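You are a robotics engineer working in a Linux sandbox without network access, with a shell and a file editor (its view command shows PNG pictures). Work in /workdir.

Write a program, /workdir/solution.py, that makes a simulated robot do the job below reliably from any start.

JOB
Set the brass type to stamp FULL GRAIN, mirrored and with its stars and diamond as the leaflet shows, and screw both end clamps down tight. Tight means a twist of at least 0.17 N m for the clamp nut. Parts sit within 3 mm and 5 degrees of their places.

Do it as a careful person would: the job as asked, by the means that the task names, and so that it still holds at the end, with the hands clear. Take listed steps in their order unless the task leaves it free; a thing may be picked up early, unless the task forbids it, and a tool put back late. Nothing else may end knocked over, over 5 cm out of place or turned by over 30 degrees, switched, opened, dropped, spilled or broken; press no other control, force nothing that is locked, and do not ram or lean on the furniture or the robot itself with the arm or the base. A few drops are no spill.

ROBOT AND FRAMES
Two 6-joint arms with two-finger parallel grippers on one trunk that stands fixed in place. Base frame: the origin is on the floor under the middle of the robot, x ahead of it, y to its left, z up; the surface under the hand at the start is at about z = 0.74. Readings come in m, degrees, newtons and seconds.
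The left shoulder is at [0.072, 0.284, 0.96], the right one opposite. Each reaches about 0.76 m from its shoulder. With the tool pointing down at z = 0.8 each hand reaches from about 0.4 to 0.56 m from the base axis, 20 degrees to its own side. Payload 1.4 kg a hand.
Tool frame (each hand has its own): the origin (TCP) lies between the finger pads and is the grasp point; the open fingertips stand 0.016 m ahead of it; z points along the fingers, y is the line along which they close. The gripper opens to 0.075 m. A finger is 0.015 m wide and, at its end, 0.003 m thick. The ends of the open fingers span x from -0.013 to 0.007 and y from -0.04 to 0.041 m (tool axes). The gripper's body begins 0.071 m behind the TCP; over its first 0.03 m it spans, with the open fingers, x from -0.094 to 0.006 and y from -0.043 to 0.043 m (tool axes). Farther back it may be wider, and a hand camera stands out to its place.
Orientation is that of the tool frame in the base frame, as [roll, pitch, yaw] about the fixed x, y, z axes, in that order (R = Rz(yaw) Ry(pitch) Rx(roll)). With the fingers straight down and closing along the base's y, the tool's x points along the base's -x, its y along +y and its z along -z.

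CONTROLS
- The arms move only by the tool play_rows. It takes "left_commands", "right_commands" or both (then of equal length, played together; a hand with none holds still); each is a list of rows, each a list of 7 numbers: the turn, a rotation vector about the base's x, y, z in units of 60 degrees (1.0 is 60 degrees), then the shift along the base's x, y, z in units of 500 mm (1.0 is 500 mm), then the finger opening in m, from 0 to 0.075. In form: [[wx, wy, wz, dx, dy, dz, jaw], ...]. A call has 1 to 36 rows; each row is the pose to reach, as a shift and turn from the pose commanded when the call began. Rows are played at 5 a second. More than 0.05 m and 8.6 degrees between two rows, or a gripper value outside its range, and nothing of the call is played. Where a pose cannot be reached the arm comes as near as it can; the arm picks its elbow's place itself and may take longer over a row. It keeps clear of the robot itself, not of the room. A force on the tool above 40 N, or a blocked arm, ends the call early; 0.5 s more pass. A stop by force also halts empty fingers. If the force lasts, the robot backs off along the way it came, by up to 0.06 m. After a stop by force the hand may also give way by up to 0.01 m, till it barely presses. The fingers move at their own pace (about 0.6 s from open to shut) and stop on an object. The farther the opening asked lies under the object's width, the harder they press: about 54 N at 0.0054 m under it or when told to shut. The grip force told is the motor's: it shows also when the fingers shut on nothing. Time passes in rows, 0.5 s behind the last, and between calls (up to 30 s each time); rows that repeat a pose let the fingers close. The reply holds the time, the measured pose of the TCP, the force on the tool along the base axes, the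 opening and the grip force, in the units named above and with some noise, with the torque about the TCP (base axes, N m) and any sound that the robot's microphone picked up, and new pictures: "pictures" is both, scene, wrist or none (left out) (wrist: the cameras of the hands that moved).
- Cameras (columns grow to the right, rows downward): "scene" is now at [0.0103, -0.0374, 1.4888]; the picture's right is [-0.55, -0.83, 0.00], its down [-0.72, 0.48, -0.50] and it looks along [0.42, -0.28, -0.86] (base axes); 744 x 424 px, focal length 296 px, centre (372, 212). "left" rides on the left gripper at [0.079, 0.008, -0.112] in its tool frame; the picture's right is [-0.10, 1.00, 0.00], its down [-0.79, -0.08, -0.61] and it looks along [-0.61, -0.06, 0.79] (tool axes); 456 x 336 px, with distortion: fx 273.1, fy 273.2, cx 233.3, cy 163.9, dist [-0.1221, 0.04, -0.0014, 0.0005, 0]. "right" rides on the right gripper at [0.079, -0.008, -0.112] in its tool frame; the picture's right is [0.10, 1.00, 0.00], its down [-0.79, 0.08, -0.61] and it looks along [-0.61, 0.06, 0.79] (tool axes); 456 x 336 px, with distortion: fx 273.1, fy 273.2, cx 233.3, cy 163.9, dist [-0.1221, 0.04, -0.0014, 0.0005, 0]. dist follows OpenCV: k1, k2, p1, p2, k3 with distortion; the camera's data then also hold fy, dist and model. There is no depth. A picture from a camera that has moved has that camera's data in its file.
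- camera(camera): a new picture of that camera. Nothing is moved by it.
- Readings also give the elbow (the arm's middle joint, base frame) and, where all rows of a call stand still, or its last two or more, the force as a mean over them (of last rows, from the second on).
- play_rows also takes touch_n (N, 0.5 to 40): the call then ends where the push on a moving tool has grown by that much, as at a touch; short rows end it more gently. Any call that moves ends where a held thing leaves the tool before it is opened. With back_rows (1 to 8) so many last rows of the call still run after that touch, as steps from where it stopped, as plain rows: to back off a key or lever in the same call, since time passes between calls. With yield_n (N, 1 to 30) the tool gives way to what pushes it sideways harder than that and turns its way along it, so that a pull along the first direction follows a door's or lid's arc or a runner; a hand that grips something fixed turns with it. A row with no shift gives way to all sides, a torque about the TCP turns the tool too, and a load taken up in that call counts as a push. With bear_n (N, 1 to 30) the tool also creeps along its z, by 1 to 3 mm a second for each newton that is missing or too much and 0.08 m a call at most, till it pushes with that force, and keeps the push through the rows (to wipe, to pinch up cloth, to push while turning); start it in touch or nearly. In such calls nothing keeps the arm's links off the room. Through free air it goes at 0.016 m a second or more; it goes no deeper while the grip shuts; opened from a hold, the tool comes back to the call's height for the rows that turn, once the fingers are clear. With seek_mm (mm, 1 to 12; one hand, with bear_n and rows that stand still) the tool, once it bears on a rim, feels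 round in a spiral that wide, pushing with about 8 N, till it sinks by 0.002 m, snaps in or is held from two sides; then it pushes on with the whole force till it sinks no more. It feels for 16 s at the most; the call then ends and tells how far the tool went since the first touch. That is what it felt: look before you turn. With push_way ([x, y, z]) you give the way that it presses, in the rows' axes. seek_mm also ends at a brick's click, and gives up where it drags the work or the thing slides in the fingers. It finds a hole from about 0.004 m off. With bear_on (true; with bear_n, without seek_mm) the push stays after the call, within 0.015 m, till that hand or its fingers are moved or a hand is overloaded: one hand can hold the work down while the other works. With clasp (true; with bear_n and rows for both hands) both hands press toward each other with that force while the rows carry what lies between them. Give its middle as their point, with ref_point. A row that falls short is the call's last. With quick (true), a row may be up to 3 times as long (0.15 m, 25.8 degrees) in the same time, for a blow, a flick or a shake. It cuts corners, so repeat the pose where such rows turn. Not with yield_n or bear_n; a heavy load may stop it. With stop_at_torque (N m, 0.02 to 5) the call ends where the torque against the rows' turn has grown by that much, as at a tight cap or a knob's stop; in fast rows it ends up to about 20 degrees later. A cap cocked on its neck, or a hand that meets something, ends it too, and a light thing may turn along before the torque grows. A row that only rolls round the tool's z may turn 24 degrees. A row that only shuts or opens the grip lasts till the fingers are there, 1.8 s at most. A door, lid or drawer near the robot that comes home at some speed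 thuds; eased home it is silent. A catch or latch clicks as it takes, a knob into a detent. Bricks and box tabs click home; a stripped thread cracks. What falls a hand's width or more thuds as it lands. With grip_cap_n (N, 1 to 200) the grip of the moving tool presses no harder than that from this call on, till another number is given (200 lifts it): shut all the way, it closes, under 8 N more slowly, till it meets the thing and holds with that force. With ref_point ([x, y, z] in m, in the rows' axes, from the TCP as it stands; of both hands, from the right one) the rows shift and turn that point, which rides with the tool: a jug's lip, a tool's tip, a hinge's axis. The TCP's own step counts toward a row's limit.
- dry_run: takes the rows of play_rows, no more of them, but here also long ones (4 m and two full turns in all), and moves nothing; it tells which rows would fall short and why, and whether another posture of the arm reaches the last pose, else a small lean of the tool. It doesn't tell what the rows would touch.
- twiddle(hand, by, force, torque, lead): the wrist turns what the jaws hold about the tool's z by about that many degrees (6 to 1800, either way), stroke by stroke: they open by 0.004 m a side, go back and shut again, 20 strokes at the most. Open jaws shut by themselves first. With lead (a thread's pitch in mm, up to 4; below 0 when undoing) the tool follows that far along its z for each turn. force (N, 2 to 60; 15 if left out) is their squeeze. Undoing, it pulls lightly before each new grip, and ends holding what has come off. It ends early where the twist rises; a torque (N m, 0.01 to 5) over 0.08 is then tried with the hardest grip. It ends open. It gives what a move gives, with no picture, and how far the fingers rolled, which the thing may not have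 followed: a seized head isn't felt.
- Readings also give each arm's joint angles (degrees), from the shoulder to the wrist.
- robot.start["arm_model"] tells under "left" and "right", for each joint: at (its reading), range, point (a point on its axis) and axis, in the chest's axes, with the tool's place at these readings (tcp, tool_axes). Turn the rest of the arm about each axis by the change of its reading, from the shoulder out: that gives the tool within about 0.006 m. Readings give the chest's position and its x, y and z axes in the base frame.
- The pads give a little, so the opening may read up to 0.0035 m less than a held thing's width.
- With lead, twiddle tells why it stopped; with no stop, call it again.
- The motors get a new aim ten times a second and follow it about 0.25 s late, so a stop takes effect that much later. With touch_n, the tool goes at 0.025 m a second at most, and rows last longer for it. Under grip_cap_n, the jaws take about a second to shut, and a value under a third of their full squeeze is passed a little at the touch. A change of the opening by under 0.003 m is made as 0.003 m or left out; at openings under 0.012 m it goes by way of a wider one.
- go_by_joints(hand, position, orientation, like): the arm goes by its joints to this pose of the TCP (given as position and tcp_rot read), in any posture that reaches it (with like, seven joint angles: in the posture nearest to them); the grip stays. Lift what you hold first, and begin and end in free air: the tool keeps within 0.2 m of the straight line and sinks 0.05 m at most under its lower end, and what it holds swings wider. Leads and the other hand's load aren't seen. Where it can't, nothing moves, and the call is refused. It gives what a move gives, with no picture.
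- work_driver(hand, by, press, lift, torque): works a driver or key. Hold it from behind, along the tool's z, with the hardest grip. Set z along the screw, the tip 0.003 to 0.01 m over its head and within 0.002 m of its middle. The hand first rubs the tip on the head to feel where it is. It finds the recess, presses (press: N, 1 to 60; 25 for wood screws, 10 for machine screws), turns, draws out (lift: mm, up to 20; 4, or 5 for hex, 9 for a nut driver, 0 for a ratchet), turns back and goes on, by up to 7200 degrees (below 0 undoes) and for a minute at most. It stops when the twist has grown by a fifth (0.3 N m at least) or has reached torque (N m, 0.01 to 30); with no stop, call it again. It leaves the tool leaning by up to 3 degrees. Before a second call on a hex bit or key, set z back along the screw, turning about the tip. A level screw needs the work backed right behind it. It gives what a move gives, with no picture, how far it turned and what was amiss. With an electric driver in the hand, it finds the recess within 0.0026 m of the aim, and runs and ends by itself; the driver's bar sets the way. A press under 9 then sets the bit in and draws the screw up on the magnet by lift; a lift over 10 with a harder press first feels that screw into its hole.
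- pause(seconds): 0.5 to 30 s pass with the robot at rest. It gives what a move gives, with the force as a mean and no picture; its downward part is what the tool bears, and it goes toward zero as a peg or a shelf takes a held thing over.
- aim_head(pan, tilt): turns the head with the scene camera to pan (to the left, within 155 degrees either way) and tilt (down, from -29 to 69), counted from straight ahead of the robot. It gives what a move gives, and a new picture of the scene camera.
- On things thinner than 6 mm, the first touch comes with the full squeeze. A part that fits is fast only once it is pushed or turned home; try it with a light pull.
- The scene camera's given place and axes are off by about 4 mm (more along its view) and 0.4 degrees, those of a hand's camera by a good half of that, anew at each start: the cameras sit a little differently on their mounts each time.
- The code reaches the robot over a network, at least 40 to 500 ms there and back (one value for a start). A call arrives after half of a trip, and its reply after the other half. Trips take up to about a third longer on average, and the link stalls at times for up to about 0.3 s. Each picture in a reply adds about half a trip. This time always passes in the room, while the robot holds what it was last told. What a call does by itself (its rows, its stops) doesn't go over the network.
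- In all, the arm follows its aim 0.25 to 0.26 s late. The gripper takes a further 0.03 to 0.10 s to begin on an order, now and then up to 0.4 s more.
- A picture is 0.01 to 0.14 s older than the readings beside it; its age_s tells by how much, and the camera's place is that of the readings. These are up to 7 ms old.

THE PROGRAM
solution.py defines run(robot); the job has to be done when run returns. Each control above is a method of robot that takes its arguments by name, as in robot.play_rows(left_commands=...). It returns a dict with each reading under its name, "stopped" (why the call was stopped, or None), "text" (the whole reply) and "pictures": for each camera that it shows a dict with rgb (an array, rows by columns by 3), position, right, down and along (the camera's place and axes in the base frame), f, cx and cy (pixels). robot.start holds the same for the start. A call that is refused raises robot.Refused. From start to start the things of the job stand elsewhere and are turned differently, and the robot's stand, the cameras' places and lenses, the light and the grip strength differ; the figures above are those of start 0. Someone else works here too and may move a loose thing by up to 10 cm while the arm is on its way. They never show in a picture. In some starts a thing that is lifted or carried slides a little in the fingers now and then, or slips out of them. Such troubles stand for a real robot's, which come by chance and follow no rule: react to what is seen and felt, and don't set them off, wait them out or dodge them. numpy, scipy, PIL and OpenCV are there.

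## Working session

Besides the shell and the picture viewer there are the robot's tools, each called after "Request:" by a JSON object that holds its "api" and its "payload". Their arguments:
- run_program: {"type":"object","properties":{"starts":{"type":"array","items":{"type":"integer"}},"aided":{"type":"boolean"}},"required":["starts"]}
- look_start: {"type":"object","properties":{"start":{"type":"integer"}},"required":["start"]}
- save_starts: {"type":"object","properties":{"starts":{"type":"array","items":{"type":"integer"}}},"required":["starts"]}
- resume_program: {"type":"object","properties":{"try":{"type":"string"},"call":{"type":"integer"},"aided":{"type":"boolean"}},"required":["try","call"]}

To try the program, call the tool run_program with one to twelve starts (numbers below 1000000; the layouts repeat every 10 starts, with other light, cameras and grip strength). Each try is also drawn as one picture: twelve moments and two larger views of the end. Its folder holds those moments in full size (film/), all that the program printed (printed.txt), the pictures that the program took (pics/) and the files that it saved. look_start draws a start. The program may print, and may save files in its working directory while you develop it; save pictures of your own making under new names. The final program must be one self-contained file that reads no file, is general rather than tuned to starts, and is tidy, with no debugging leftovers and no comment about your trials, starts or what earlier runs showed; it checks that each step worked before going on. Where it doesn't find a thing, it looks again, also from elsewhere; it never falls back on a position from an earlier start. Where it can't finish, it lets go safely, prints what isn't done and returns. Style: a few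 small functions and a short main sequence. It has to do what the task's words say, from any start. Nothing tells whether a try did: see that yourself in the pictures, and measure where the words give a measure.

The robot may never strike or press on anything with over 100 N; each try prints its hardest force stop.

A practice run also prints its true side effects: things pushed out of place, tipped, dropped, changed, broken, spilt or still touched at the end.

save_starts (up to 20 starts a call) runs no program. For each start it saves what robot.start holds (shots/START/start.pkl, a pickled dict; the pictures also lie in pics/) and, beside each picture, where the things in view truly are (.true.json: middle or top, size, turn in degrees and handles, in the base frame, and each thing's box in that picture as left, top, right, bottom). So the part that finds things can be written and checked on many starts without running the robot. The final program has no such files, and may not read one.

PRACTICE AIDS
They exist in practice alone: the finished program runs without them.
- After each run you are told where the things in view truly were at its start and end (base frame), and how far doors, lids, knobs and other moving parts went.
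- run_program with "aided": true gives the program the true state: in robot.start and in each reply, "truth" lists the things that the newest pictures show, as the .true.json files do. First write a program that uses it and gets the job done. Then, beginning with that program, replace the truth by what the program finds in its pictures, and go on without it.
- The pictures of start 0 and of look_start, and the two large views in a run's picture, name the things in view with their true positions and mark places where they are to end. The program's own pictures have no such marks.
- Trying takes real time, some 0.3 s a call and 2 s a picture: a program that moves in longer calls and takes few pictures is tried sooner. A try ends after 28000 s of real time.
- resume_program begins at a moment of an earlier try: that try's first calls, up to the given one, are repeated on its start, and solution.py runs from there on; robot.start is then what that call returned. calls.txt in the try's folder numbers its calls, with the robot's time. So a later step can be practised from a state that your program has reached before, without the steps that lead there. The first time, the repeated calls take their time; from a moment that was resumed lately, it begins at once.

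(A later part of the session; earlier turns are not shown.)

```bash
cd /workdir && cat src/e_find.py src/f_bench.py
```

```text
# ---------------------------------------------------------------- finding things

def is_warm(name):
    return name in TYPES


def locate(view, thing, others, needed=.52):
    """Fits a thing to the picture and updates the belief. Tells how well: False if not at all, None if hidden."""
    belief, slots = thing.belief, np.r_[view.slots, thing.slots]
    before = belief.x.copy()
    noise = [.08, .08, 3, 3, 3, .1] if thing.name == 'nut' else [.08, .08, .2, .1, .1, .1]  # Glare blurs a nut's size.
    for _ in range(3):
        prior, gain = belief.spread(lambda x: view.relative(thing, x), slots, noise)
        found = fit(view, thing.shape, view.relative(thing, belief.x), prior, view.bodies(others, thing))
        if found is None or found.share < needed:
            belief.x = before
            return found and False
        *_, change, cov = found
        belief.x = belief.x + gain @ change
        if norm(change) < 6:
            break
    belief.cov = belief.cov - gain @ (prior - cov) @ gain.T
    return found.share


def locate_held(view, part, others):
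    """Fits a held part to the picture; unless that goes well, also lower down, as it may have slid between the pads."""
    belief, x, cov = part.belief, part.belief.x, part.belief.cov
    down = -(view.eye(x) @ inv(view.arm.mount(x)))[2, :3] * (1, 0, 1)
    best = locate(view, part, others), belief.x, belief.cov
    for depth in 0, 8, 16:
        if best[0] is None or best[0] > .7:
            break
        belief.x, belief.cov = x.copy(), cov.copy()
        belief.x[part.own[:3]] += depth * down
        part.loosen([[*3 * down, 0, 0, 0], [1, 0, 0, 0, 0, 0], [0, 0, 0, 0, 1, 0]])
        if share := locate(view, part, others, max(.6, best[0] + .15)):
            log('SLID', part.name, depth, best[0], share, belief.x[part.own] - x[part.own])
            best = share, belief.x, belief.cov
    share, belief.x, belief.cov = best
    return share


def clamp_is_home(view, clamp, things):
    """Whether a clamp hides the foot of the last type, but not its head; None if the picture doesn't tell."""
    points = box([-27.5], range(-7, 8, 2), (24, 26, 28, 40, 41.5, 43))
    rays, high = apply(view.relative(clamp, clamp.belief.x), points), points[:, 2] > 34
    bare, clamped = (cast(view.bodies(things, skip), rays)[1] == BRASS for skip in (clamp, None))
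    telling = view.shows(view.pixels(rays)) & bare & (clamped == high)
    brass = sample(view.features, view.pixels(rays))[:, 0] < -.5
    head, foot = brass[telling & high], brass[telling & ~high]
    if min(len(head), len(foot)) > 6:
        log('HOME', len(head), len(foot), head.mean().round(2), foot.mean().round(2))
        return head.mean() > .6 and foot.mean() < .4


def paint(view, shape, place):
    """The features that a shape at this pose would show, and the pixel at which that patch begins."""
    solids = [(apply(place, solid), stuff) for solid, stuff in zip(shape.solids, shape.stuff)]
    solids.sort(key=lambda solid: -norm(solid[0].mean(0)))
    outlines = [(cv2.convexHull(np.float32(view.pixels(points)))[:, 0], stuff) for points, stuff in solids]
    for outline, z, stuff, _ in shape.marks:
        if (place[:3, 2] @ place[:3, 3] + z < 0) == (z > shape.middle[2]):
            outlines.append((view.pixels(apply(place, np.c_[outline, np.full(len(outline), z)])), stuff))
    corners = np.clip(np.vstack([outline for outline, _ in outlines]), -200, 900)
    low = np.floor(corners.min(0)) - 2
    size = np.int32(corners.max(0) - low + 4)[::-1]
    stuffs = np.zeros(size * 2, np.uint8)
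    for outline, stuff in outlines:
        fill(stuffs, (outline - low) * 2 + .5, int(stuff))
    return cv2.GaussianBlur(LOOKS[stuffs], (0, 0), 2)[::2, ::2], low


def likeness(view, features, shape, place, reach=0):
    """How like the features a shape at this pose is when slid by up to so many pixels, and by which at best."""
    patch, low = paint(view, shape, place)
    window = cv2.warpAffine(features, np.c_[np.eye(2), reach - low], np.add(patch.shape[1::-1], 2 * reach))
    _, score, _, offset = cv2.minMaxLoc(cv2.matchTemplate(window, patch, cv2.TM_CCORR))
    return score - np.square(patch).sum() / 2, np.subtract(offset, reach)


def best_guesses(view, features, guesses, reach):
    """Slides each guess (name, pose on the table) to where it looks most like the picture; best first."""
    back = inv(view.eye(view.belief.x))
    rated = [(*likeness(view, features, SHAPES[name], back @ place, reach), name, place) for name, place in guesses]
    for _, offset, name, place in sorted(rated, key=lambda guess: -guess[0]):
        middle = apply(place, SHAPES[name].middle)
        moved = view.ground(view.pixels(apply(back, middle[None])) + offset, middle[2] - TABLE_Z)[0]
        yield name, shift(*(moved - middle)) @ place


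def candidates(view, features, spot, warm, size, others):
    """Scores, names and poses of the parts that fit a patch of some size, resting at a spot."""
    back = inv(view.eye(view.belief.x))
    along = np.kron(np.eye(2), back[:3, :3])
    prior = along @ np.diag(np.square([1.5, 1.5, .7, .3, .3, 7])) @ along.T
    cool = [[(name, up)] for name, up in POSTURES if not (view.dazzled and 'nut' in name)]
    for postures in [[(name, (0, 0, 1)) for name in TYPES]] if warm else cool:
        guesses = [(name, spot @ spin(2, yaw) @ SHAPES[name].laid(up))
                   for name, up in postures for yaw in range(0, PERIOD[name], 15)]
        for name, place in itertools.islice(best_guesses(view, features, guesses, size // 3 + 2), 4 if warm else 2):
            found = fit(view, SHAPES[name], back @ place, prior, view.bodies(others))
            if found and found.share > .58 and (found.sign > 0 or not warm):
                moved = nudged(back @ place, found.change)
                score = likeness(view, features, SHAPES[name], moved)[0] if warm else found.share + .03 * place[2, 2]
                yield score, name, nudged(place, between(place, inv(back) @ moved) * (1, 1, 0, 0, 0, PERIOD[name] > 15))


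def blobs(view, features):
    """Patches that are warmer or cooler than the table: place, whether warm, and size in pixels."""
    eye = view.eye(view.belief.x)[:3, 3]
    for warm, mask in (True, features[..., 0] < -.8), (False, features[..., 0] > .45):
        _, _, stats, middles = cv2.connectedComponentsWithStats(opened(np.uint8(mask), 3))
        for (*_, width, height, area), point in zip(stats[1:], view.ground(middles, 15)[1:]):
            if 80 < area * (norm(point - eye) / view.focal[0]) ** 2 < 5000:
                yield point, warm, max(width, height)

# ---------------------------------------------------------------- the table

class Relief:
    """How high the things stand at each spot of the table, all widened by a margin."""

    def __init__(self, things, margin, floor=0, x=None):
        self.height = np.full((3600, 2400), floor, np.uint8)
        solids = [apply(thing.at(x), solid) for thing in things if not thing.arm for solid in thing.shape.solids]
        for points in sorted(solids, key=lambda points: points[:, 2].max()):
            top = int(np.clip(round(points[:, 2].max() - TABLE_Z), floor, 255))
            fill(self.height, cv2.convexHull(np.float32(self.cells(points))), top, 2 * margin)

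    @staticmethod
    def cells(points):
        return (points[..., :2] + (200, 900)) * 2

    def room(self, poses, points):
        """For each pose of these points, how far they stay above everything."""
        points = apply(poses, points)
        cells = np.clip(self.cells(points) + .5, 0, (2399, 3599)).astype(int)
        return (points[..., 2] - TABLE_Z - self.height[cells[..., 1], cells[..., 0]]).min(-1)


def unexplained(view, things):
    """The features of a picture, less those that are due to these things."""
    bodies = view.bodies(things)
    warm, cool = (view.cover([body for body in bodies if body[0].shows(tint)], 3) for tint in (-1, 1))
    features = view.brass_among(view.cover([body for body in bodies if PLANK in body[0].stuff], 5))
    return features * (view.free & ~np.where(features[..., 0] < 0, warm, cool))[..., None]


def is_gone(view, features, part):
    """Whether the features show nothing of a part. A nut may just be dark, where it mirrors the hand."""
    pixels = view.pixels(apply(view.relative(part, part.belief.x), part.shape.at))
    tint = np.mean(sample(features, pixels)[:, 0]) * np.sign(LOOKS[part.shape.stuff[0], 0])
    return tint < .1 and (part.name != 'nut' or np.percentile(sample(view.colour, pixels), 25) > .3)


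class Bench:
    """The things that have been found, and the spots that are worth a look."""

    def __init__(self):
        self.belief, self.holder, self.hints, self.patches = Belief(), None, [], []
        self.things = [Thing(self.belief, 'chest', shift(z=TABLE_Z), [0] * 6)]

    def named(self, name):
        return [thing for thing in self.things if thing.name == name]

    def missing(self):
        return {name for name in PARTS if len(self.named(name)) < PARTS.count(name)}

    def lose(self, part):
        """Forgets a part, all but the spot where to look for it."""
        if part in self.things:
            self.things.remove(part)
        self.hints.insert(0, np.r_[(part.arm.tool @ part.at() if part.arm else part.at())[:2, 3], TABLE_Z + 15])

    def loosen_row(self):
        """Allows for the types in the holder having been pushed along."""
        for thing in self.things:
            if thing.base and thing.name in TYPES:
                thing.loosen([[1, 0, 0, 0, 0, 0]])

    def inside(self, points):
        """Whether points lie in the work area round the holder."""
        across, away = np.moveaxis(apply(inv(self.holder.at()), points)[..., :2], -1, 0)
        return (abs(across - 80) < 460) & (abs(away - 40) < 360)

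    def on_board(self, points, margin=0):
        points = apply(inv(self.named('board')[0].at()), points)
        return (abs(points[..., :2]) < BOARD.max(0)[:2] + margin).all(-1)

    def overview(self, picture):
        """Tells whether the scene camera shows holder, board and leaflet, and notes where the parts seem to be."""
        slots, eye = self.belief.add([4, 4, 6, .4, .4, .4]), camera_pose(picture)
        view = View(self.belief, picture, lambda x: nudged(eye, x[slots]), slots)
        view.balance(view.pixels(apply(inv(eye), box(range(250, 650, 20), range(-400, 400, 20), [TABLE_Z]))))
        if not self.holder:
            places = box((380, 500), range(-420, 421, 140), range(-150, -29, 10))
            self.holder = self.find_large(view, 'holder', shift(z=TABLE_Z), places)
            if not self.holder:
                return False
            self.things.append(Thing(self.belief, 'surroundings', self.holder.at(), [0] * 6))
        for name, places in (('board', box((-270, 270), (-80, 40), (-10, 0, 10))),
                             ('leaflet', box((-60, 60), (180, 270), range(-10, 11, 4)))):
            if not self.named(name) and not self.find_large(view, name, self.holder.at(), places):
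                return False
        patches = [point for point, _, _ in blobs(view, unexplained(view, self.things)) if self.inside(point)]
        self.hints = sorted(patches, key=lambda point: point[1])
        return True

    def doubt_everything(self):
        """Forgets the parts of which there seem to be too many, and notes the whole table as worth a look."""
        surplus = {name for name in (*TYPES, *PARTS) if len(self.named(name)) > PARTS.count(name)}
        for thing in list(self.things):
            if thing.name in surplus and not thing.base and not self.on_board(thing.at()[:3, 3]):
                self.lose(thing)
        spots = box(range(-320, 461, 40), range(-240, 301, 40), [15])
        spots = apply(self.holder.at(), spots[np.argsort(norm(spots - (100, 0, 0), axis=1))])
        bare = Relief(self.things, 0).room(np.eye(4), spots[:, None]) > 0
        self.hints += list(spots[bare | self.on_board(spots)])

    def find_large(self, view, name, frame, places):
        """Looks for a large thing round these places (x, y, heading) of a frame."""
        features = unexplained(view, self.things)
        if name != 'board':
            features -= cv2.blur(features, (41, 41))
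        lean = spin(0, 58 if name == 'leaflet' else 0)
        guesses = [(name, frame @ shift(x, y) @ spin(2, yaw) @ lean) for x, y, yaw in places]
        for _, place in itertools.islice(best_guesses(view, features, guesses, 25), 6):
            thing = Thing(self.belief, name, place, [15, 15, .1, .05, .05, 6])
            if locate(view, thing, self.things, .5):
                self.things.append(thing)
                return thing

    def visible(self, view, points, skip=None, within=330):
        """Which of these points a picture shows from close by."""
        points = apply(inv(view.eye(self.belief.x)), points)
        clear = cast(view.bodies(self.things, skip), points)[0] > .98
        return clear & view.shows(view.pixels(points)) & (norm(points, axis=1) < within)

    def in_view(self, view, thing):
        """The share of a thing's upper edges that the picture shows."""
        points = apply(thing.at(), thing.shape.at)
        framed = view.shows(view.pixels(apply(inv(view.eye(self.belief.x)), points))).mean()
        return min(framed, self.visible(view, points[points[:, 2] >= np.median(points[:, 2])], thing).mean())

    def observe(self, view):
        """Brings all that is known up to date with a picture of a hand's camera."""
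        pixels = np.mgrid[8:450:10, 8:240:10].T.reshape(-1, 2) * 1.0
        bare = np.isinf(cast(view.bodies(self.things), view.rays(pixels))[0]) & self.inside(view.ground(pixels, 0))
        view.balance(pixels[bare] if view.shows(pixels[bare]).sum() > 20 else pixels)
        if not view.arm.calibrated:
            self.holder.seen = locate(view, self.holder, self.things, .72)
            return
        eye, plain = view.eye(self.belief.x)[:3, 3], []
        for thing in sorted(self.things, key=lambda thing: (thing.name != 'holder', norm(thing.at()[:3, 3] - eye))):
            thing.seen = None
            if thing.arm is view.arm:
                thing.seen = locate_held(view, thing, self.things)
            elif thing.name == 'clamp' and thing.base:
                thing.seen = clamp_is_home(view, thing, self.things)
            elif thing is self.holder or thing.name == 'board':
                thing.seen = locate(view, thing, self.things)
            elif thing.name in (*TYPES, *PARTS) and not thing.arm and (share := self.in_view(view, thing)) > .5:
                thing.seen = locate(view, thing, self.things)
                if share > .9 and not thing.base:
                    plain.append(thing)
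        self.discover(view, self.doubts(view, plain))
        self.update_hints(view)

    def doubts(self, view, parts):
        """Those of the parts that don't fit, show more clearly than before, or leave a patch next to them."""
        doubted = [part for part in parts
                   if not part.seen or 1.15 * part.clarity < min(view.clarity(part.at()[:3, 3]), 1.4)]
        patches = list(blobs(view, unexplained(view, [thing for thing in self.things if thing not in doubted])))
        return [part for part in parts if part in doubted
                or any(warm == is_warm(part.name) and part.distance(point) < 25 for point, warm, _ in patches)]

    def update_hints(self, view):
        """Drops the spots that a picture shows well, and adds the patches in it that nothing explains."""
        self.patches = [(point, warm) for point, warm, _ in blobs(view, unexplained(view, self.things))
                        if self.inside(point) and view.clarity(point) > .4]
        unseen = [spot for spot in self.hints if view.clarity(spot) < .9
                  or not self.visible(view, spot + box((-18, 18), (-18, 18), [15])).all()]
        parts = [apply(part.at(), part.shape.middle) for part in self.things if part.name in PARTS and not part.arm]
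        self.hints = [spot for spot in [point for point, _ in self.patches] + unseen if far(spot, parts)]

    def discover(self, view, doubted):
        """Adds the parts that are new in a picture, and drops doubted ones for which nothing is left to explain."""
        tried, found = [], []
        while True:
            sure = [thing for thing in self.things if thing not in doubted]
            features = unexplained(view, sure)
            new = [blob for blob in blobs(view, features) if self.inside(blob[0])
                   and view.clarity(blob[0]) > .7 and all(norm(blob[0] - old) > 4 for old in tried)]
            if not new:
                break
            tried.append(new[0][0])
            if part := self.identify(view, features, *new[0], sure):
                found.append(self.admit(view, features, part, doubted))
        for part in doubted:
            if is_gone(view, unexplained(view, found), part):
                self.things.remove(part)

    def admit(self, view, features, part, doubted):
        """Takes in a part instead of the doubted ones in its place, unless one of them is more like the picture."""
        rivals = [old for old in doubted if old.distance(apply(part.at(), part.shape.at)) < 1]
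        best = max([old for old in rivals if old.seen] + [part],
                   key=lambda one: likeness(view, features, one.shape, view.relative(one, self.belief.x))[0])
        log('RIVALS', [(one.name, round(likeness(view, features, one.shape, view.relative(one, self.belief.x))[0]), one.seen and round(float(one.seen), 2), round(heading(one.at()))) for one in rivals + [part]]) if rivals else 0
        kept = (rivals or [part])[0]
        vars(kept).update(vars(best), clarity=part.clarity)
        self.things = [thing for thing in self.things if thing not in rivals] + [kept]
        doubted[:] = [old for old in doubted if old not in rivals]
        return kept

    def identify(self, view, features, point, warm, size, others):
        """The part that a patch shows, if any."""
        level = GROOVE if self.on_board(point, -8) else 0
        fitted = list(candidates(view, features, shift(*point[:2], level), warm, size, others))
        if not fitted:
            return None
        _, name, place = max(fitted, key=lambda one: one[0])
        sigma = [8, 8, .1 + level / 5, .05, .05, 8 * (PERIOD[name] > 15)]
        part, points = Thing(self.belief, name.split()[-1], place, sigma, SHAPES[name]), apply(place, SHAPES[name].at)
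        gap = min(other.distance(points) for other in others if not other.arm)
        plausible = gap > -3 - level / 5 and self.inside(place[:3, 3]) and self.in_view(view, part) > .9
        if plausible and locate(view, part, others, .7):
            part.seen, part.clarity = True, view.clarity(point)
            return part
```

```bash
cd /workdir && cat src/f_fallen.py src/h_plan.py; diff src/f_fallen.py old/src_081/f_fallen.py
```

```text
# ---------------------------------------------------------------- fallen parts

Sight = namedtuple('Sight', 'view eye tinted bodies')  # A picture as it was understood when it was taken.


def sight(bench, view, warm):
    tint = unexplained(view, bench.things)[..., 0]
    tinted = np.float32(tint < -.8 if warm else tint > .35)
    return Sight(view, view.eye(bench.belief.x), tinted, view.bodies(bench.things))


def triangulate(sights, spot):
    """The point near a spot that has the tint in the most pictures, and in how many."""
    points = box(spot[0] + np.arange(-45, 46, 3), spot[1] + np.arange(-45, 46, 3), TABLE_Z + np.arange(4, 70, 3))
    votes = sum(sample(cv2.GaussianBlur(tinted, (0, 0), 6), view.pixels(apply(inv(eye), points)))
                for view, eye, tinted, _ in sights)
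    return points[votes.argmax()], votes.max()


def silhouette(seen, shape, middle):
    """Rays round a point, with +1 for those that have the part's tint and -1 for those that plainly lack it."""
    view, eye, tinted, bodies = seen
    centre = apply(inv(eye), middle)
    steps = np.linspace(-1, 1, 30) * (shape.radius + 5)
    rays = (centre + box(steps, steps, [0])) / centre[2]
    depth, stuff = cast(bodies, rays)
    pixels = view.pixels(rays)
    unlike = (LOOKS[stuff, 0] * LOOKS[shape.stuff[0], 0] <= 0) & (stuff != UNKNOWN)
    clear = view.shows(pixels) & (depth > centre[2]) & unlike
    return eye[:3, 3], rays[clear] @ eye[:3, :3].T, 2 * sample(tinted, pixels)[clear] - 1


def fit_silhouettes(sights, shape, middle):
    """The pose in which a shape best covers the tinted pixels of all pictures, and how well, from 0 to 1."""
    outlines, chance = [silhouette(seen, shape, middle) for seen in sights], np.random.default_rng(0)

    def cover(place):
        place = place @ shift(*-shape.middle)
        return sum(marks @ np.isfinite(shape.hits(apply(inv(place), eye), rays @ place[:3, :3]).min(1))
                   for eye, rays, marks in outlines)

    places = [pose(middle, turn) for turn in Rotation.random(600, chance).as_rotvec(degrees=True)]
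    for step in np.geomspace(3, .25, 10):
        best = sorted(places, key=cover)[-int(4 + 8 * step):]
        changes = chance.normal(size=(200, 6)) * step * (1, 1, 1, 4, 4, 4)
        places = best + list(map(nudged, itertools.cycle(best), changes))
    place = max(places, key=cover)
    return place @ shift(*-shape.middle), cover(place) / (1 + sum(marks[marks > 0].sum() for *_, marks in outlines))


def agreement(sights, shape, place):
    """How well the edges of a type at this pose, and its sign where that faces a camera, agree with the pictures."""
    total = 4 * (tilt(place) < 150)  # A type seldom comes to rest on its sign.
    for view, eye, _, bodies in sights:
        found = fine_fit(view, shape, inv(eye) @ place, np.diag(np.square([.7, .7, .7, 2, 2, 2])), bodies, np.zeros(6))
        facing = unit(eye[:3, 3] - place[:3, 3]) @ place[:3, 2]
        total += found.sign * np.clip(4 * facing - 1.4, 0, 1) + 20 * found.share
    return total


def fallen_pose(sights, name, middle):
    """How well a part that lies anyhow round a point fits the pictures, and its pose."""
    shape = SHAPES[name]
    place, cover = fit_silhouettes(sights, shape, middle)
    if is_warm(name):
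        turns = Rotation.create_group('O').as_rotvec(degrees=True)
        place = max((place @ pose(shape.middle, turn) @ shift(*-shape.middle) for turn in turns),
                    key=lambda one: agreement(sights, shape, one))
    if name == 'nut':
        place = place @ spin(2, heading(inv(place) @ spin(1, -90)))
    flat = shape.resting(place)
    flat = shift(*apply(place, shape.middle)[:2]) @ spin(2, heading(place @ inv(flat))) @ flat
    lean = between(place @ shift(*shape.middle), flat @ shift(*shape.middle))
    return cover, flat if norm(lean[:3]) < 3 and norm(lean[3:]) < 13 else place
# ---------------------------------------------------------------- planning grasps

Grasp = namedtuple('Grasp', 'merit arm hold width')  # The hold is the pose of the tool in the frame of the part.
JAW_ROOM = 11  # How much wider than a part the fingers open round it.
NUT_JAW, SWEEP_STEP = 33, 8  # The opening round a nut on its stud, and the steps in which it is turned.
UPRIGHT = 8  # A part that leans by more has to be stood up first.
YAWS, PITCHES = box(range(0, 360, 15), range(0, 360, 4), [0]).T[:2]  # All the ways to turn the hand to a part.
TURNS = spin(2, YAWS) @ spin(1, PITCHES) @ DOWN


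@functools.cache
def holds(shape, way):
    """The holds with the hand turned one way, how well the pads cover the part in each, and its width between them."""
    frame = shift(*shape.solids[0].mean(0)) @ spin(2, YAWS[way])
    width = round(np.ptp(apply(inv(frame), shape.solids[0])[:, 1]))
    turn, face = spin(1, PITCHES[way]) @ DOWN, box(np.arange(-12.5, 13), [0], np.arange(-14.5, 15))
    offsets, cover = box(np.arange(-14, 22.), [0], np.arange(-22, 6, 1.5)), []
    for side in 1, -1:
        touched = face[shape.distance(apply(frame, face + (0, side * (width / 2 - 1.2), 0))) < 0]
        x, _, z = np.moveaxis(apply(inv(turn), touched) - offsets[:, None], -1, 0)
        area = ((x < PAD_FRONT - .5) & (z < TIP - .5) & (z > -11) & (x > PAD_BACK + .5 + .92 * (z - TIP))).sum(1)
        cover.append(area / np.clip(.45 * len(touched), 1, 80))
    if shape is SHAPES['nut'] and PITCHES[way] == 0:
        cover.append(2 * (offsets[:, 0] == 0))
    tools = np.tile(frame @ turn, (len(offsets), 1, 1))
    tools[:, :3, 3] = apply(frame @ turn, offsets)
    tips = apply(tools, box((PAD_BACK, PAD_FRONT), (-width / 2 - 4, width / 2 + 4), [TIP]))
    cover = np.min(cover, 0) * (shape.distance(tips.reshape(-1, 3)).reshape(-1, 4).min(1) > 2.5)
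    return tools[cover > .4], cover[cover > .4], width


def fallen(place):
    """Whether a part at this pose does not stand upright on the table."""
    return tilt(place) > UPRIGHT or place[2, 3] > TABLE_Z + 4


def turn_in_jaws(shape, grasp, opening):
    """The least turn about its middle that makes a part as narrow as the jaws are now; None if none does."""
    if shape is SHAPES['lump']:
        return np.eye(4)
    middle = shift(*shape.solids[0].mean(0))
    for angle in sorted(range(-75, 76, 3), key=abs):
        turn = middle @ spin(2, angle) @ inv(middle)
        if -1 < np.ptp(apply(inv(grasp.hold) @ turn, shape.solids[0])[:, 1]) - opening < (3 if angle == 0 else 1.6):
            return turn


class Station:
    """A pose at which a part is taken or put, and how well each way to hold it works there."""

    def __init__(self, arms, part, place, reliefs, rise, allowed=True):
        self.part, self.place, self.reliefs, self.known = part, place, reliefs, {}
        tools = place @ shift(*part.shape.solids[0].mean(0)) @ TURNS @ shift(z=-11)
        usable = (tools[:, 2, 2] < -.47) & (abs(tools[:, 2, 1]) < .6) & allowed
        if tilt(place) > UPRIGHT and part.name != 'nut':
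            usable &= YAWS % 90 == 0
        self.ease = np.full((len(arms), len(TURNS)), -99.0)
        for ease, arm in zip(self.ease, arms):
            least = np.minimum(*(leeway(arm.angles(shift(z=up) @ tools[usable])) for up in (0, rise)))
            merit = np.minimum(least / 20, np.minimum(least / 4, .6)) - tools[usable, 2, 2] - 1.6 - .1 * arm.parked
            ease[usable] = np.where(least > -6, merit, -99)

    def room(self, way):
        """What it costs each hold of this way that the hand comes close to things."""
        if way not in self.known:
            tools, _, width = holds(self.part.shape, way)
            tools, points = self.place @ tools, hand_points(width - 1, width + JAW_ROOM)
            cost = np.full(len(tools), -99.0)
            free = np.flatnonzero(self.reliefs[0].room(tools, points[::7]) > 2.5)
            for relief, room, toll in zip(self.reliefs[::-1], (3.5, 2.5, 2.5), (0, -.3, -1.2)):
                clear = relief.room(tools[free], points) > room
                cost[free[clear]], free = toll, free[~clear]
            self.known[way] = cost
        return self.known[way]


def best_grasp(arms, one, other, least):
    """The best grasp that works at two stations, if it has more than the least merit."""
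    bounds = np.minimum(one.ease, other.ease) + 1.1 - .5 * (YAWS % 90 > 0) * (one.part.name != 'nut')
    found = None
    for k, way in zip(*np.unravel_index(np.argsort(-bounds, None), bounds.shape)):
        if bounds[k, way] < least + .02:
            break
        tools, cover, width = holds(one.part.shape, way)
        merit = bounds[k, way] - 1.1 + np.minimum(cover, .9 + np.minimum(cover, 2) / 10)
        for station in one, other:
            if merit.max(initial=-99) > least:
                merit = merit + station.room(way)
        if merit.max(initial=-99) > least:
            least = merit.max()
            found = Grasp(least, arms[k], tools[merit.argmax()], width)
    return found


def free_spots(bench, others):
    """Spots of the table with room round them, those in front of the holder first."""
    spots = box(range(-200, 301, 25), range(-200, 126, 25), [0])
    spots = apply(bench.holder.at(), spots[np.argsort(norm(spots - (30, -110, 0), axis=1))])
    relief, chosen = Relief(others, 40), []
    for x, y, _ in spots:
        bare = relief.room(shift(x, y, TABLE_Z), np.zeros((1, 3))) == 0
        if bare and all(norm(spot - (x, y)) > 60 for spot in chosen):
            chosen.append(np.array([x, y]))
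    return chosen[:8]


def turned_round(spots):
    return [shift(*spot) @ spin(2, yaw) for spot in spots for yaw in range(0, 360, 30)]


def longest_sweep(bench, arms, nut):
    """The arm that can turn a nut the farthest in one stroke, and the holds along that stroke."""
    relief, runs = Relief([thing for thing in bench.things if thing is not nut], 1), []
    for lean, arm in itertools.product((0, 14, -14), arms):
        sweep = shift(z=17) @ spin(2, -SWEEP_STEP * np.arange(720 // SWEEP_STEP)) @ spin(1, lean) @ DOWN @ shift(z=-11)
        tools = shift(z=TABLE_Z + BASE_TOP + FOOT - nut.at()[2, 3]) @ nut.at() @ sweep
        usable = (relief.room(tools, hand_points(24, NUT_JAW)) > 0) & (leeway(arm.angles(tools)) > 2)
        for run, in find_objects(label(usable)[0]):
            runs.append((len(sweep[run]) - 3 * arm.parked - abs(lean) / 2, arm, sweep[run]))
    if not runs:
        raise Trouble('no hand can turn the nut')
    return max(runs, key=lambda run: run[0])[1:]


def spare_place(bench, arm):
    """A free place on the table where this arm can put what it holds."""
    lying = arm.held.shape.resting(arm.tool @ arm.held.at())
    places = [place @ lying for place in turned_round(free_spots(bench, bench.things))]
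    tools = np.array(places) @ inv(arm.held.at())
    room = Relief(bench.things, 6).room(tools, hand_points(arm.opening, arm.opening + JAW_ROOM))
    return places[np.argmax(np.minimum(leeway(arm.angles(tools)), 15) + 5 * np.minimum(room, 0))]


def plan(bench, arms, part, goals, allowed=True, floor=0):
    """The next move of a part, if any: the grasp, where to, and whether that is a goal or a spot for a new grasp."""
    others = [thing for thing in bench.things if thing is not part]
    ideal = bench.belief.x.copy()  # At a goal, the row gives way to the new part till each type is in its place.
    ideal[[slot for thing in others if thing.base for slot in thing.own]] = 0
    loose = [Relief(others, margin) for margin in (2.5, 6)]
    close = [Relief(others, margin, floor, ideal) for margin in (.6, 2)]
    here, lying = Station(arms, part, part.at(), [Relief(others, .6), *loose], 20), part.shape.resting(part.at())
    ends = [Station(arms, part, goal, close, 45, allowed) for goal in goals]
    least, choice = -2.5, None
    for end in ends:
        if grasp := best_grasp(arms, here, end, least):
            least, choice = grasp.merit, (grasp, end.place, True)
    least += .35
    for spot in free_spots(bench, others):
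        if least > .7 - .5 * (tilt(lying) > UPRIGHT):
            break
        for yaw in range(0, 360 if tilt(lying) > UPRIGHT else PERIOD[part.name], 15):
            stage = Station(arms, part, shift(*spot) @ spin(2, yaw) @ lying, loose, 35)
            first = best_grasp(arms, here, stage, least)
            for second in filter(None, (first and best_grasp(arms, end, stage, least) for end in ends)):
                if min(first.merit, second.merit) > least:
                    least, choice = min(first.merit, second.merit) + .05, (first, stage.place, False)
    return choice


def plan_righting(bench, arms, part):
    """The next move of a fallen part: it is put down so near to upright, or else to its side, that it tips there."""
    spots = free_spots(bench, [thing for thing in bench.things if thing is not part])[:2]
    for lean, least, most in (12, 0, 103), (70, 66, 161), (102, 98, 180):
        if least <= tilt(part.at()) <= most:
            leaning = [part.shape.laid((spin(2, side) @ spin(1, lean))[:3, 2]) for side in range(0, 360, 90)]
            goals = [place @ one for place in turned_round(spots) for one in leaning]
            if choice := plan(bench, arms, part, goals):
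                return *choice[:2], False


def way_out(bench, middle):
    """The direction with the most room in which to draw a part from a point toward the front of the holder."""
    holder = bench.holder.at()
    paths = middle + apply(spin(2, heading(holder) + np.arange(0, 360, 15)), box(range(5, 61, 5), [0], [0]))
    blocked = np.maximum(9 - Relief(bench.things, 6).room(np.eye(4), paths[:, :, None]), 0).sum(1)
    left = norm(paths[:, -1] - apply(holder, np.array([30, -110, 0])), axis=1)
    return unit(paths[np.argmin(blocked + left / 8), 0] - middle)


def plan_drag(bench, arms, middle):
    """The arm and the pose with which to press on or behind a part round a point, and the way to draw it."""
    way, relief, options = way_out(bench, middle), Relief(bench.things, 1.5), []
    turns = TURNS[TURNS[:, 2, 2] < -.6] @ shift(-1.75, 0, -TIP)
    for behind, arm in itertools.product(range(0, 16, 3), arms):
        ends = [shift(*middle + way * step + (0, 0, 5 - behind / 3)) @ turns for step in (-behind, 30)]
        merit = behind / 15 - turns[:, 2, 2] + sum(
            np.minimum(relief.room(end, hand_points(0, 0)), 0) + np.minimum(leeway(arm.angles(end)), 10) / 20
            for end in ends)
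        options.append((merit.max(), arm, ends[0][merit.argmax()], way * (30 + behind)))
    merit, *drag = max(options, key=lambda option: option[0])
    if merit < 0:
        raise Trouble('a part lies where no hand gets at it')
    return drag
6a7,10
> def is_warm(name):
>     return name in TYPES
> 
> 
```

```bash
cd /workdir && cat src/i_job.py
```

```text
# ---------------------------------------------------------------- the job

LOOSE, SNUG = (1.8, 1.3, 3.5, 1.2, 1.2, 1.2), (1, 1, 2.5, 1, 1, 1)  # How well to aim before lowering a part.
GAP = .2  # Between two types, as the leaflet has them.
TIGHT = .17 + .07  # In N m: the twist asked for, and the wrist's own friction.


class Job:
    def __init__(self, robot):
        self.robot, self.bench, self.able, self.tried = robot, Bench(), [], []
        self.arms = [Arm(robot, self.bench, side) for side in ('right', 'left')]

    def use(self, arm):
        for other in self.arms:
            if other is not arm:
                other.park()
        return arm

    def prepare(self):
        for arm in self.arms:
            arm.measure_mount(self.robot.start['pictures'][arm.side])
        self.survey()
        self.calibrate_arms()

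    def calibrate_arms(self):
        self.able = [arm for arm in self.arms[::-1] if self.calibrate(arm)][::-1]
        if not self.able:
            raise Trouble('no hand camera makes out the holder')

    def calibrate(self, arm):
        """Looks at the whole holder from postures that differ as much as they can, till three looks agree."""
        holder, postures, agreed, arm.calibrated = self.bench.holder, [], 0, False
        for distance in 310, 270, 240, 330, 290, 250, 310, 270, 240:
            tool = arm.fresh_vantage(holder, distance, postures)
            if tool is None:
                continue
            postures.append(arm.angles(tool))
            self.use(arm).travel(tool)
            if not agreed:
                arm.forget()
            arm.look()
            agreed = agreed + 1 if holder.seen else 0
            if agreed == 3:
                arm.calibrated = True
                return True

    def inspect(self, spot, face=(0, 0, 1)):
        """Looks at a spot with the camera that gets the best view of it, if one can."""
        room = Relief([self.bench.holder, *self.bench.named('board')], 12).room(np.eye(4), spot[None])
        spot = spot + (0, 0, max(0, 3 - room))
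        options = [(merit - 3 * arm.parked - 10 * arm.dazzled, arm, tool) for arm in self.able
                   for merit, tool in arm.vantages(spot, (170, 210, 260), (-.35, 0, .35), (-.25, -.4), face)[:3]]
        for _, arm, tool in sorted(options, key=lambda option: -option[0]):
            if arm.route(tool) is not None:
                self.use(arm).travel(tool)
                return arm.look()

    def examine(self, view, spot, warm):
        """Looks at a patch from all round, to find out whether a missing part has fallen there, and how."""
        bench, sights = self.bench, [sight(self.bench, view, warm)]
        if bench.on_board(spot, 10):
            self.find_spares()
        for side in range(0, 360, 90):
            if bench.missing() and (view := self.inspect(spot, .75 * (spin(2, side) @ spin(1, 60))[:3, 2])):
                sights.append(sight(bench, view, warm))
        names = [name for name in sorted(bench.missing()) if is_warm(name) == warm]
        middle, votes = triangulate(sights, spot)
        log('VOTES', middle, votes, len(sights))
        known = any(part.name in PARTS and not part.base and part.distance(middle) < 2 for part in bench.things)
        if known or len(sights) < 3 or votes < 1.5 or not 0 < len(names) < 3:
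            return
        fitted = [(*fallen_pose(sights, name, middle), name) for name in names]
        cover, place, name = max(fitted, key=lambda one: one[0])
        log('FALLEN', name, cover, place[:3, 3], place[2, :3], heading(place))
        if cover > .65 and far(place[:3, 3], [thing.at()[:3, 3] for thing in bench.named(name)]):
            bench.things.append(Thing(bench.belief, name, place, [2, 2, .7, 2, 2, 3]))
        else:
            self.dislodge(middle)

    def dislodge(self, middle):
        """Takes whatever lies round a point to a free spot; where the fingers don't fit round it, draws it out."""
        bench, middle = self.bench, np.r_[middle[:2], max(middle[2], TABLE_Z + 7)]
        lump = Thing(bench.belief, 'lump', shift(*middle) @ spin(2, heading(bench.holder.at())), [0] * 6)
        goals = [shift(z=TABLE_Z + 25) @ place for place in turned_round(free_spots(bench, bench.things)[:3])]
        if move := plan(bench, self.able, lump, goals):
            grasp, place, _ = move
            log('DISLODGE', grasp.arm.side, grasp.merit, grasp.hold[:3, 3], tilt(grasp.hold @ DOWN), heading(grasp.hold))
            bench.things.append(lump)
            self.pick(lump, grasp)
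            self.set_down(grasp.arm, place)
        else:
            self.drag(*plan_drag(bench, self.able, middle))

    def drag(self, arm, tool, way):
        """Sets the shut fingers on or behind a part, and draws it along."""
        log('DRAG', arm.side, tool[:3, 3], tilt(tool @ DOWN), way)
        self.bench.hints.insert(0, apply(tool, np.array([0, 0, TIP])) + way)
        arm.jaw = 0
        self.use(arm).travel(arm.over(tool, 45))
        arm.look()
        arm.settle(shift(z=20) @ tool, 1.5)
        arm.bear(16)
        log('pressing', between(tool, arm.tool))
        arm.bear(2, way)
        log('dragged', between(tool, arm.tool))
        self.retreat(arm)

    def park(self):
        for arm in self.arms:
            arm.park()

    def survey(self):
        """Takes in the table with the scene camera, and turns the head if it doesn't find what it needs."""
        self.park()
        for pan in None, -20, 10, -45, 35:
            reply = self.robot.camera(camera='scene') if pan is None else self.robot.aim_head(pan=pan, tilt=55)
            if self.bench.overview(reply['pictures']['scene']):
                return
        raise Trouble('the holder, the board or the leaflet is not to be seen')

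    def find_spares(self):
        """Looks over the board till its spare types are known, so that what else lies on it stands out."""
        board = self.bench.named('board')[0]
        board.shape = SHAPES['bare board']
        for spot in apply(board.at(), box((-45, 45, 0), (-55, 55, 0), [15])):
            if not all(map(self.bench.named, set(TYPES) - set(TEXT))):
                self.inspect(spot)

    def search(self):
        """Looks at patches that nothing explains, and then all over the table, till all parts are known."""
        bench = self.bench
        for widen in None, self.survey, bench.doubt_everything:
            aimed, examined = [], []
            if widen and bench.missing():
                widen()
            while bench.missing() and (fresh := [spot for spot in bench.hints if far(spot, aimed)]):
                aimed.append(fresh[0])
                self.search_round(fresh[0], examined)
        if bench.missing():
            raise Hopeless(f'{", ".join(sorted(bench.missing()))} not found')

    def search_round(self, spot, examined):
        """Looks at a spot, and more closely at the patches there that might be a missing part."""
        bench = self.bench
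        if bench.on_board(spot, 10):
            self.find_spares()
        if not (view := self.inspect(spot)):
            return
        patches = list(bench.patches)
        if bench.holder.distance(spot) < 12:
            patches.append((spot, False))  # Steel doesn't stand out from the holder.
        for point, warm in patches:
            if norm(point - spot) < 45 and warm in map(is_warm, bench.missing()) and far(point, examined):
                examined.append(point)
                self.examine(view, point, warm)

    def pick(self, part, grasp):
        """Takes a part, and tells by how much the jaws have turned it."""
        arm, name, expected = self.use(grasp.arm), part.name, part.at()
        arm.jaw = grasp.width + JAW_ROOM
        arm.travel(arm.over(expected @ grasp.hold, 50))
        for height, within in (26, 2.5), (0, 1.5), (0, 1.5):
            part.loosen(np.diag([.5, .5, 0, 0, 0, .5]))
            arm.look()
            if not part.seen and height > 0 and not fallen(expected):
                self.bench.lose(part)
            if part not in self.bench.named(name) or norm(between(expected, part.at())) > 10:
                raise Trouble(f'the {name} is not where it was')
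            arm.settle(shift(z=height) @ part.at() @ grasp.hold, within)
        miss = between(inv(grasp.hold), inv(arm.tool) @ part.at())
        if norm(miss[:3]) > 6:
            raise Trouble(f'the hand does not get to the {name}')
        arm.grip(0)
        turn = turn_in_jaws(part.shape, grasp, arm.opening)
        log('grip error', miss, 'opening', arm.opening, grasp.width, turn is not None and round(heading(turn)))
        if turn is None:
            self.bench.lose(part)
            raise Trouble(f'the fingers missed the {name}')
        part.put(nudged(inv(grasp.hold), miss * (1, 0, 1, 0, 1, 0)) @ turn, [.6, .4, .6, .5, .5, .5], arm)
        if name != 'nut' and 5 < heading(grasp.hold @ spin(2, 90)) % 90 < 85:
            part.loosen([[0, 0, 0, *10 * grasp.hold[2, :3]]])
        arm.held, self.tried = part, []
        log('holding', six(part.at()))
        arm.line(shift(z=25) @ arm.tool, 10)
        arm.look()
        log('in hand', bool(part.seen), six(part.at()))
        return turn

    def release(self, arm, place, sigma, base=None):
        part, arm.held = arm.held, None
        if fallen(place):
            self.bench.lose(part)
        part.put(place, sigma, base=base)
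        self.retreat(arm)

    def retreat(self, arm):
        """Lifts the hand clear, open unless it carries a part."""
        arm.grip(0 if arm.held else arm.opening + JAW_ROOM)
        arm.line(arm.over(arm.tool, 30), 8)
        arm.look()

    def set_down(self, arm, place):
        part = arm.held
        arm.travel(shift(z=30) @ place @ inv(part.at()))
        arm.look()
        arm.line(shift(z=8) @ place @ inv(part.at()), 8)
        arm.bear(6)
        log('set down', between(place, arm.tool @ part.at()))
        if between(place, arm.tool @ part.at())[2] > 8:
            place = arm.tool @ part.at()
        self.release(arm, place, [3, 3, .1, .05, .05, 2 * (part.name != 'nut')])

    def offset(self, arm, goal):
        return between(goal, inv(self.bench.holder.at()) @ arm.tool @ arm.held.at())

    def tool_for(self, arm, goal):
        return self.bench.holder.at() @ goal @ inv(arm.held.at())

    def align(self, arm, goal, within=LOOSE):
        """Brings the held part to a pose in the holder's frame, by sight."""
        for leniency in np.maximum(1, np.linspace(-.2, 1.8, 11)):
            arm.look()
            error = self.offset(arm, goal)
            log('align', error)
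            if self.bench.holder.seen and (abs(error) / leniency < within).all():
                return
            arm.settle(self.tool_for(arm, goal), .3, 1)
        raise Trouble(f'the {arm.held.name} cannot be brought over its place')

    def lower(self, arm, goal, height, entry, within=LOOSE):
        """Lowers the held part from a height over its goal till it bears; again if it stays on the entry."""
        aim = shift(z=height) @ goal
        for _ in range(4):
            self.align(arm, aim, within)
            arm.bear(height)
            log('down', self.offset(arm, goal), arm.reply[arm.side + '_contact_force'])
            if self.offset(arm, goal)[2] < entry:
                return
            arm.look()
            error = self.offset(arm, goal)
            aim = shift(*-.7 * error[:2]) @ aim
            arm.line(shift(z=max(height - error[2], 6)) @ arm.tool, 5)
        raise Trouble(f'the {arm.held.name} does not go down into its place')

    def hover(self, arm, goal):
        arm.travel(self.tool_for(arm, shift(z=12) @ goal))
        arm.held.loosen(np.diag([.3, .1, .3, .1, .3, .1]))
        arm.look()
        arm.settle(self.tool_for(arm, shift(z=2) @ goal), tries=1)

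    def sees(self, part):
        """Whether a part is to be seen where it was put; a clamp is looked at from its outer end."""
        for lean in 0, 30, -30:
            if not part.seen:
                side = part.at() @ spin(0, lean) @ spin(1, 55 * (part.name == 'clamp'))
                self.inspect(apply(part.at(), part.shape.solids[0].mean(0)), .9 * side[:3, 2])
        return part.seen

    def confirm(self, part):
        if not self.sees(part):
            self.bench.lose(part)
            raise Trouble(f'the {part.name} is not in its place')

    def seat_type(self, arm, goal):
        part, holder, beside = arm.held, self.bench.holder, shift(-5.5) @ goal
        self.hover(arm, shift(z=29) @ beside)
        self.lower(arm, beside, 29, 4)
        floor = arm.tool[2, 3]
        for _ in range(8):
            error, lift = self.offset(arm, goal), np.clip(floor + 1 - arm.tool[2, 3], -1, 2)
            log('slide', error, arm.reply[arm.side + '_contact_force'])
            if error[0] > -.3:
                break
            arm.line(shift(*holder.at()[:3, 0] * (.4 - .7 * error[0]) + (0, 0, lift)) @ arm.tool, .8)
        self.bench.loosen_row()
        self.release(arm, goal, [1.5, .3, .2, .5, .5, 1], holder)
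        log('placed', bool(part.seen), between(goal, inv(holder.at()) @ part.at()))

    def seat_clamp(self, arm, goal):
        """Pushes the row together with the clamp, lowers that over its stud and lets it slide home."""
        part, holder, height = arm.held, self.bench.holder, STUD_TOP - BASE_TOP - SLIDE + 6
        self.hover(arm, shift(z=height) @ goal @ shift(7))
        self.align(arm, shift(z=height) @ goal @ shift(7))
        self.lower(arm, goal, height, 1, SNUG)
        self.bench.loosen_row()
        self.release(arm, shift(z=-SLIDE) @ goal, [.3, .3, 1, 3, 1, 1], holder)
        log('placed', bool(part.seen), between(shift(z=-SLIDE) @ goal, inv(holder.at()) @ part.at()))

    def seat_nut(self, arm, goal):
        start = shift(z=THREAD_TOP - BASE_TOP - FOOT) @ goal
        self.hover(arm, shift(z=17) @ start)
        self.lower(arm, start, 17, 6, SNUG)
        self.release(arm, start, [.2, .2, .5, .1, .1, 0], self.bench.holder)

    def tighten(self, nut):
        """Turns a nut stroke by stroke, till two strokes in a row end with the full twist."""
        arm, sweep = longest_sweep(self.bench, self.able, nut)
        log('sweep', arm.side, len(sweep), nut.seen)
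        arm.jaw, tight = NUT_JAW, 0
        self.use(arm).travel(arm.over(nut.at() @ sweep[0], 30))
        arm.look()
        arm.settle(shift(z=16) @ nut.at() @ sweep[0], 1.5)
        for _ in range(9 * 360 // SWEEP_STEP // len(sweep) + 3):
            end, twist = self.stroke(arm, nut, sweep)
            tight = tight + 1 if twist > TIGHT else 0
            if tight == 2:
                log('TIGHT', twist, nut.guess[2, 3])
                return self.retreat(arm)
            arm.follow(nut.at() @ sweep[end::-2])
        raise Trouble('the nut does not get tight')

    def stroke(self, arm, nut, sweep):
        """Takes the nut, turns it bit by bit and lets it go. Tells where in the sweep that was, and with what twist."""
        arm.look()
        arm.settle(nut.at() @ sweep[0], 1.5, 3)
        log('stroke from', between(nut.at() @ sweep[0], arm.tool)[:3])
        arm.grip(0)
        if abs(arm.opening - 24) > 2:
            self.retreat(arm)
            self.confirm(nut)
            raise Trouble('the fingers missed the nut')
        for bit in np.array_split(range(len(sweep)), max(1, len(sweep) // 7)):
            arm.follow(nut.at() @ sweep[[*bit, bit[-1]]])
            if (twist := arm.twist) > TIGHT:
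                break
        log('stroke', between(nut.at() @ sweep[bit[-1]], arm.tool), 'z', round(nut.guess[2, 3], 1), twist, bool(nut.seen), arm.reply[arm.side + '_grasp_force'])
        nut.guess[2, 3] = max(nut.guess[2, 3] - bit[-1] * SWEEP_STEP / 360, BASE_TOP + FOOT)
        arm.grip(NUT_JAW)
        return bit[-1], twist

    def recover(self):
        """Gets both hands empty and clear of the table."""
        for arm in self.arms:
            if not arm.parked:
                self.retreat(arm)
            if arm.held:
                self.set_down(arm, spare_place(self.bench, arm))
        for lump in self.bench.named('lump'):
            self.bench.lose(lump)

    def attempt(self, action, *arguments):
        """Does a step, and begins it anew after a mishap; after several, the arms are measured anew."""
        for again in range(9):
            try:
                if again:
                    self.recover()
                if again in (4, 7) and self.bench.holder:
                    self.calibrate_arms()
                return action(*arguments)
            except Hopeless:
                raise
            except Exception as trouble:
                log('TROUBLE', repr(trouble) if isinstance(trouble, Trouble) else 'Error ' + traceback.format_exc()[-600:])
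                reason = trouble
        raise Hopeless(reason)

    def fetch(self, name, goal):
        """Gets a part into a hand, held so that it can go to its goal."""
        bench, square = self.bench, PITCHES == 0 if name == 'nut' else YAWS % 180 == 0
        for _ in range(6):
            self.search()
            part = max((part for part in bench.named(name) if not part.base), key=lambda part: fallen(part.at()))
            holder = bench.holder.at()
            goals = [holder @ goal @ spin(2, turn) for turn in range(0, 360, PERIOD[name])]
            if fallen(part.at()):
                move = plan_righting(bench, self.able, part)
            else:
                move = plan(bench, self.able, part, goals, square, floor=41 if name == 'clamp' else 0)
            middle = apply(part.at(), part.shape.solids[0].mean(0))
            self.tried.append(middle)
            if not move or sum(norm(middle - old) < 25 for old in self.tried) > 3:
                bench.lose(part)
                self.dislodge(middle)
                continue
            grasp, place, final = move
            log('PLAN', name, grasp.arm.side, f'merit {grasp.merit:.2f} width {grasp.width}', 'tilt', round(tilt(part.at() @ grasp.hold @ DOWN)), round(tilt(place @ grasp.hold @ DOWN)), grasp.hold[:3, 3], 'final' if final else six(inv(holder) @ place))
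            turn = self.pick(part, grasp)
            if final:
                return grasp.arm, inv(holder) @ place
            self.set_down(grasp.arm, place @ turn if tilt(place) < UPRIGHT else place)
        raise Trouble(f'the {name} cannot be held the right way')

    def seated(self, name, goal, within=6.5):
        place = self.bench.holder.at() @ goal
        return [part for part in self.bench.named(name) if part.base and norm((part.at() - place)[:2, 3]) < within]

    def fit_part(self, name, goal):
        if not self.seated(name, goal):
            {'clamp': self.seat_clamp, 'nut': self.seat_nut}.get(name, self.seat_type)(*self.fetch(name, goal))
        for part in self.seated(name, goal):
            if name == 'nut':
                self.tighten(part)
            else:
                self.confirm(part)

    def proofread(self):
        """Makes sure that every part is still in its place."""
        amiss = [name for name, goal in steps()
                 if not (any(map(self.sees, self.seated(name, goal))) and self.seated(name, goal, 3))]
        log('PROOF', amiss, [round(float((inv(self.bench.holder.at()) @ p.at() - g)[0, 3]), 1) for n, g in steps() for p in self.seated(n, g)])
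        if amiss:
            raise Hopeless(f'{", ".join(amiss)} not seen in place at the last look')


def steps():
    """The parts in their order, with their places in the holder's frame."""
    widths = np.array([TYPES[name][0] + GAP for name in TEXT])
    for name, x in zip(TEXT, (widths.sum() + widths) / 2 - widths.cumsum()):
        yield name, shift(x, 0, FLOOR)
    for end in 0, 180:
        yield 'clamp', spin(2, end) @ shift(STUD - HOLE, 0, BASE_TOP + SLIDE)
    for end in 0, 180:
        yield 'nut', spin(2, end) @ shift(STUD, 0, BASE_TOP + FOOT)


def run(robot):
    job, todo = Job(robot), list(steps())
    try:
        job.attempt(job.prepare)
        while todo:
            job.attempt(job.fit_part, *todo[0])
            del todo[0]
        job.attempt(job.proofread)
        log('FINISHED')
    except Hopeless as reason:
        log('HOPELESS', reason)
        print(f'Not finished: {reason}. Still to be fitted: {[name for name, _ in todo]}.')
    try:
        job.attempt(job.recover)
        job.attempt(job.park)
    except Hopeless as reason:
        print(f'The hands are not parked: {reason}.')
```

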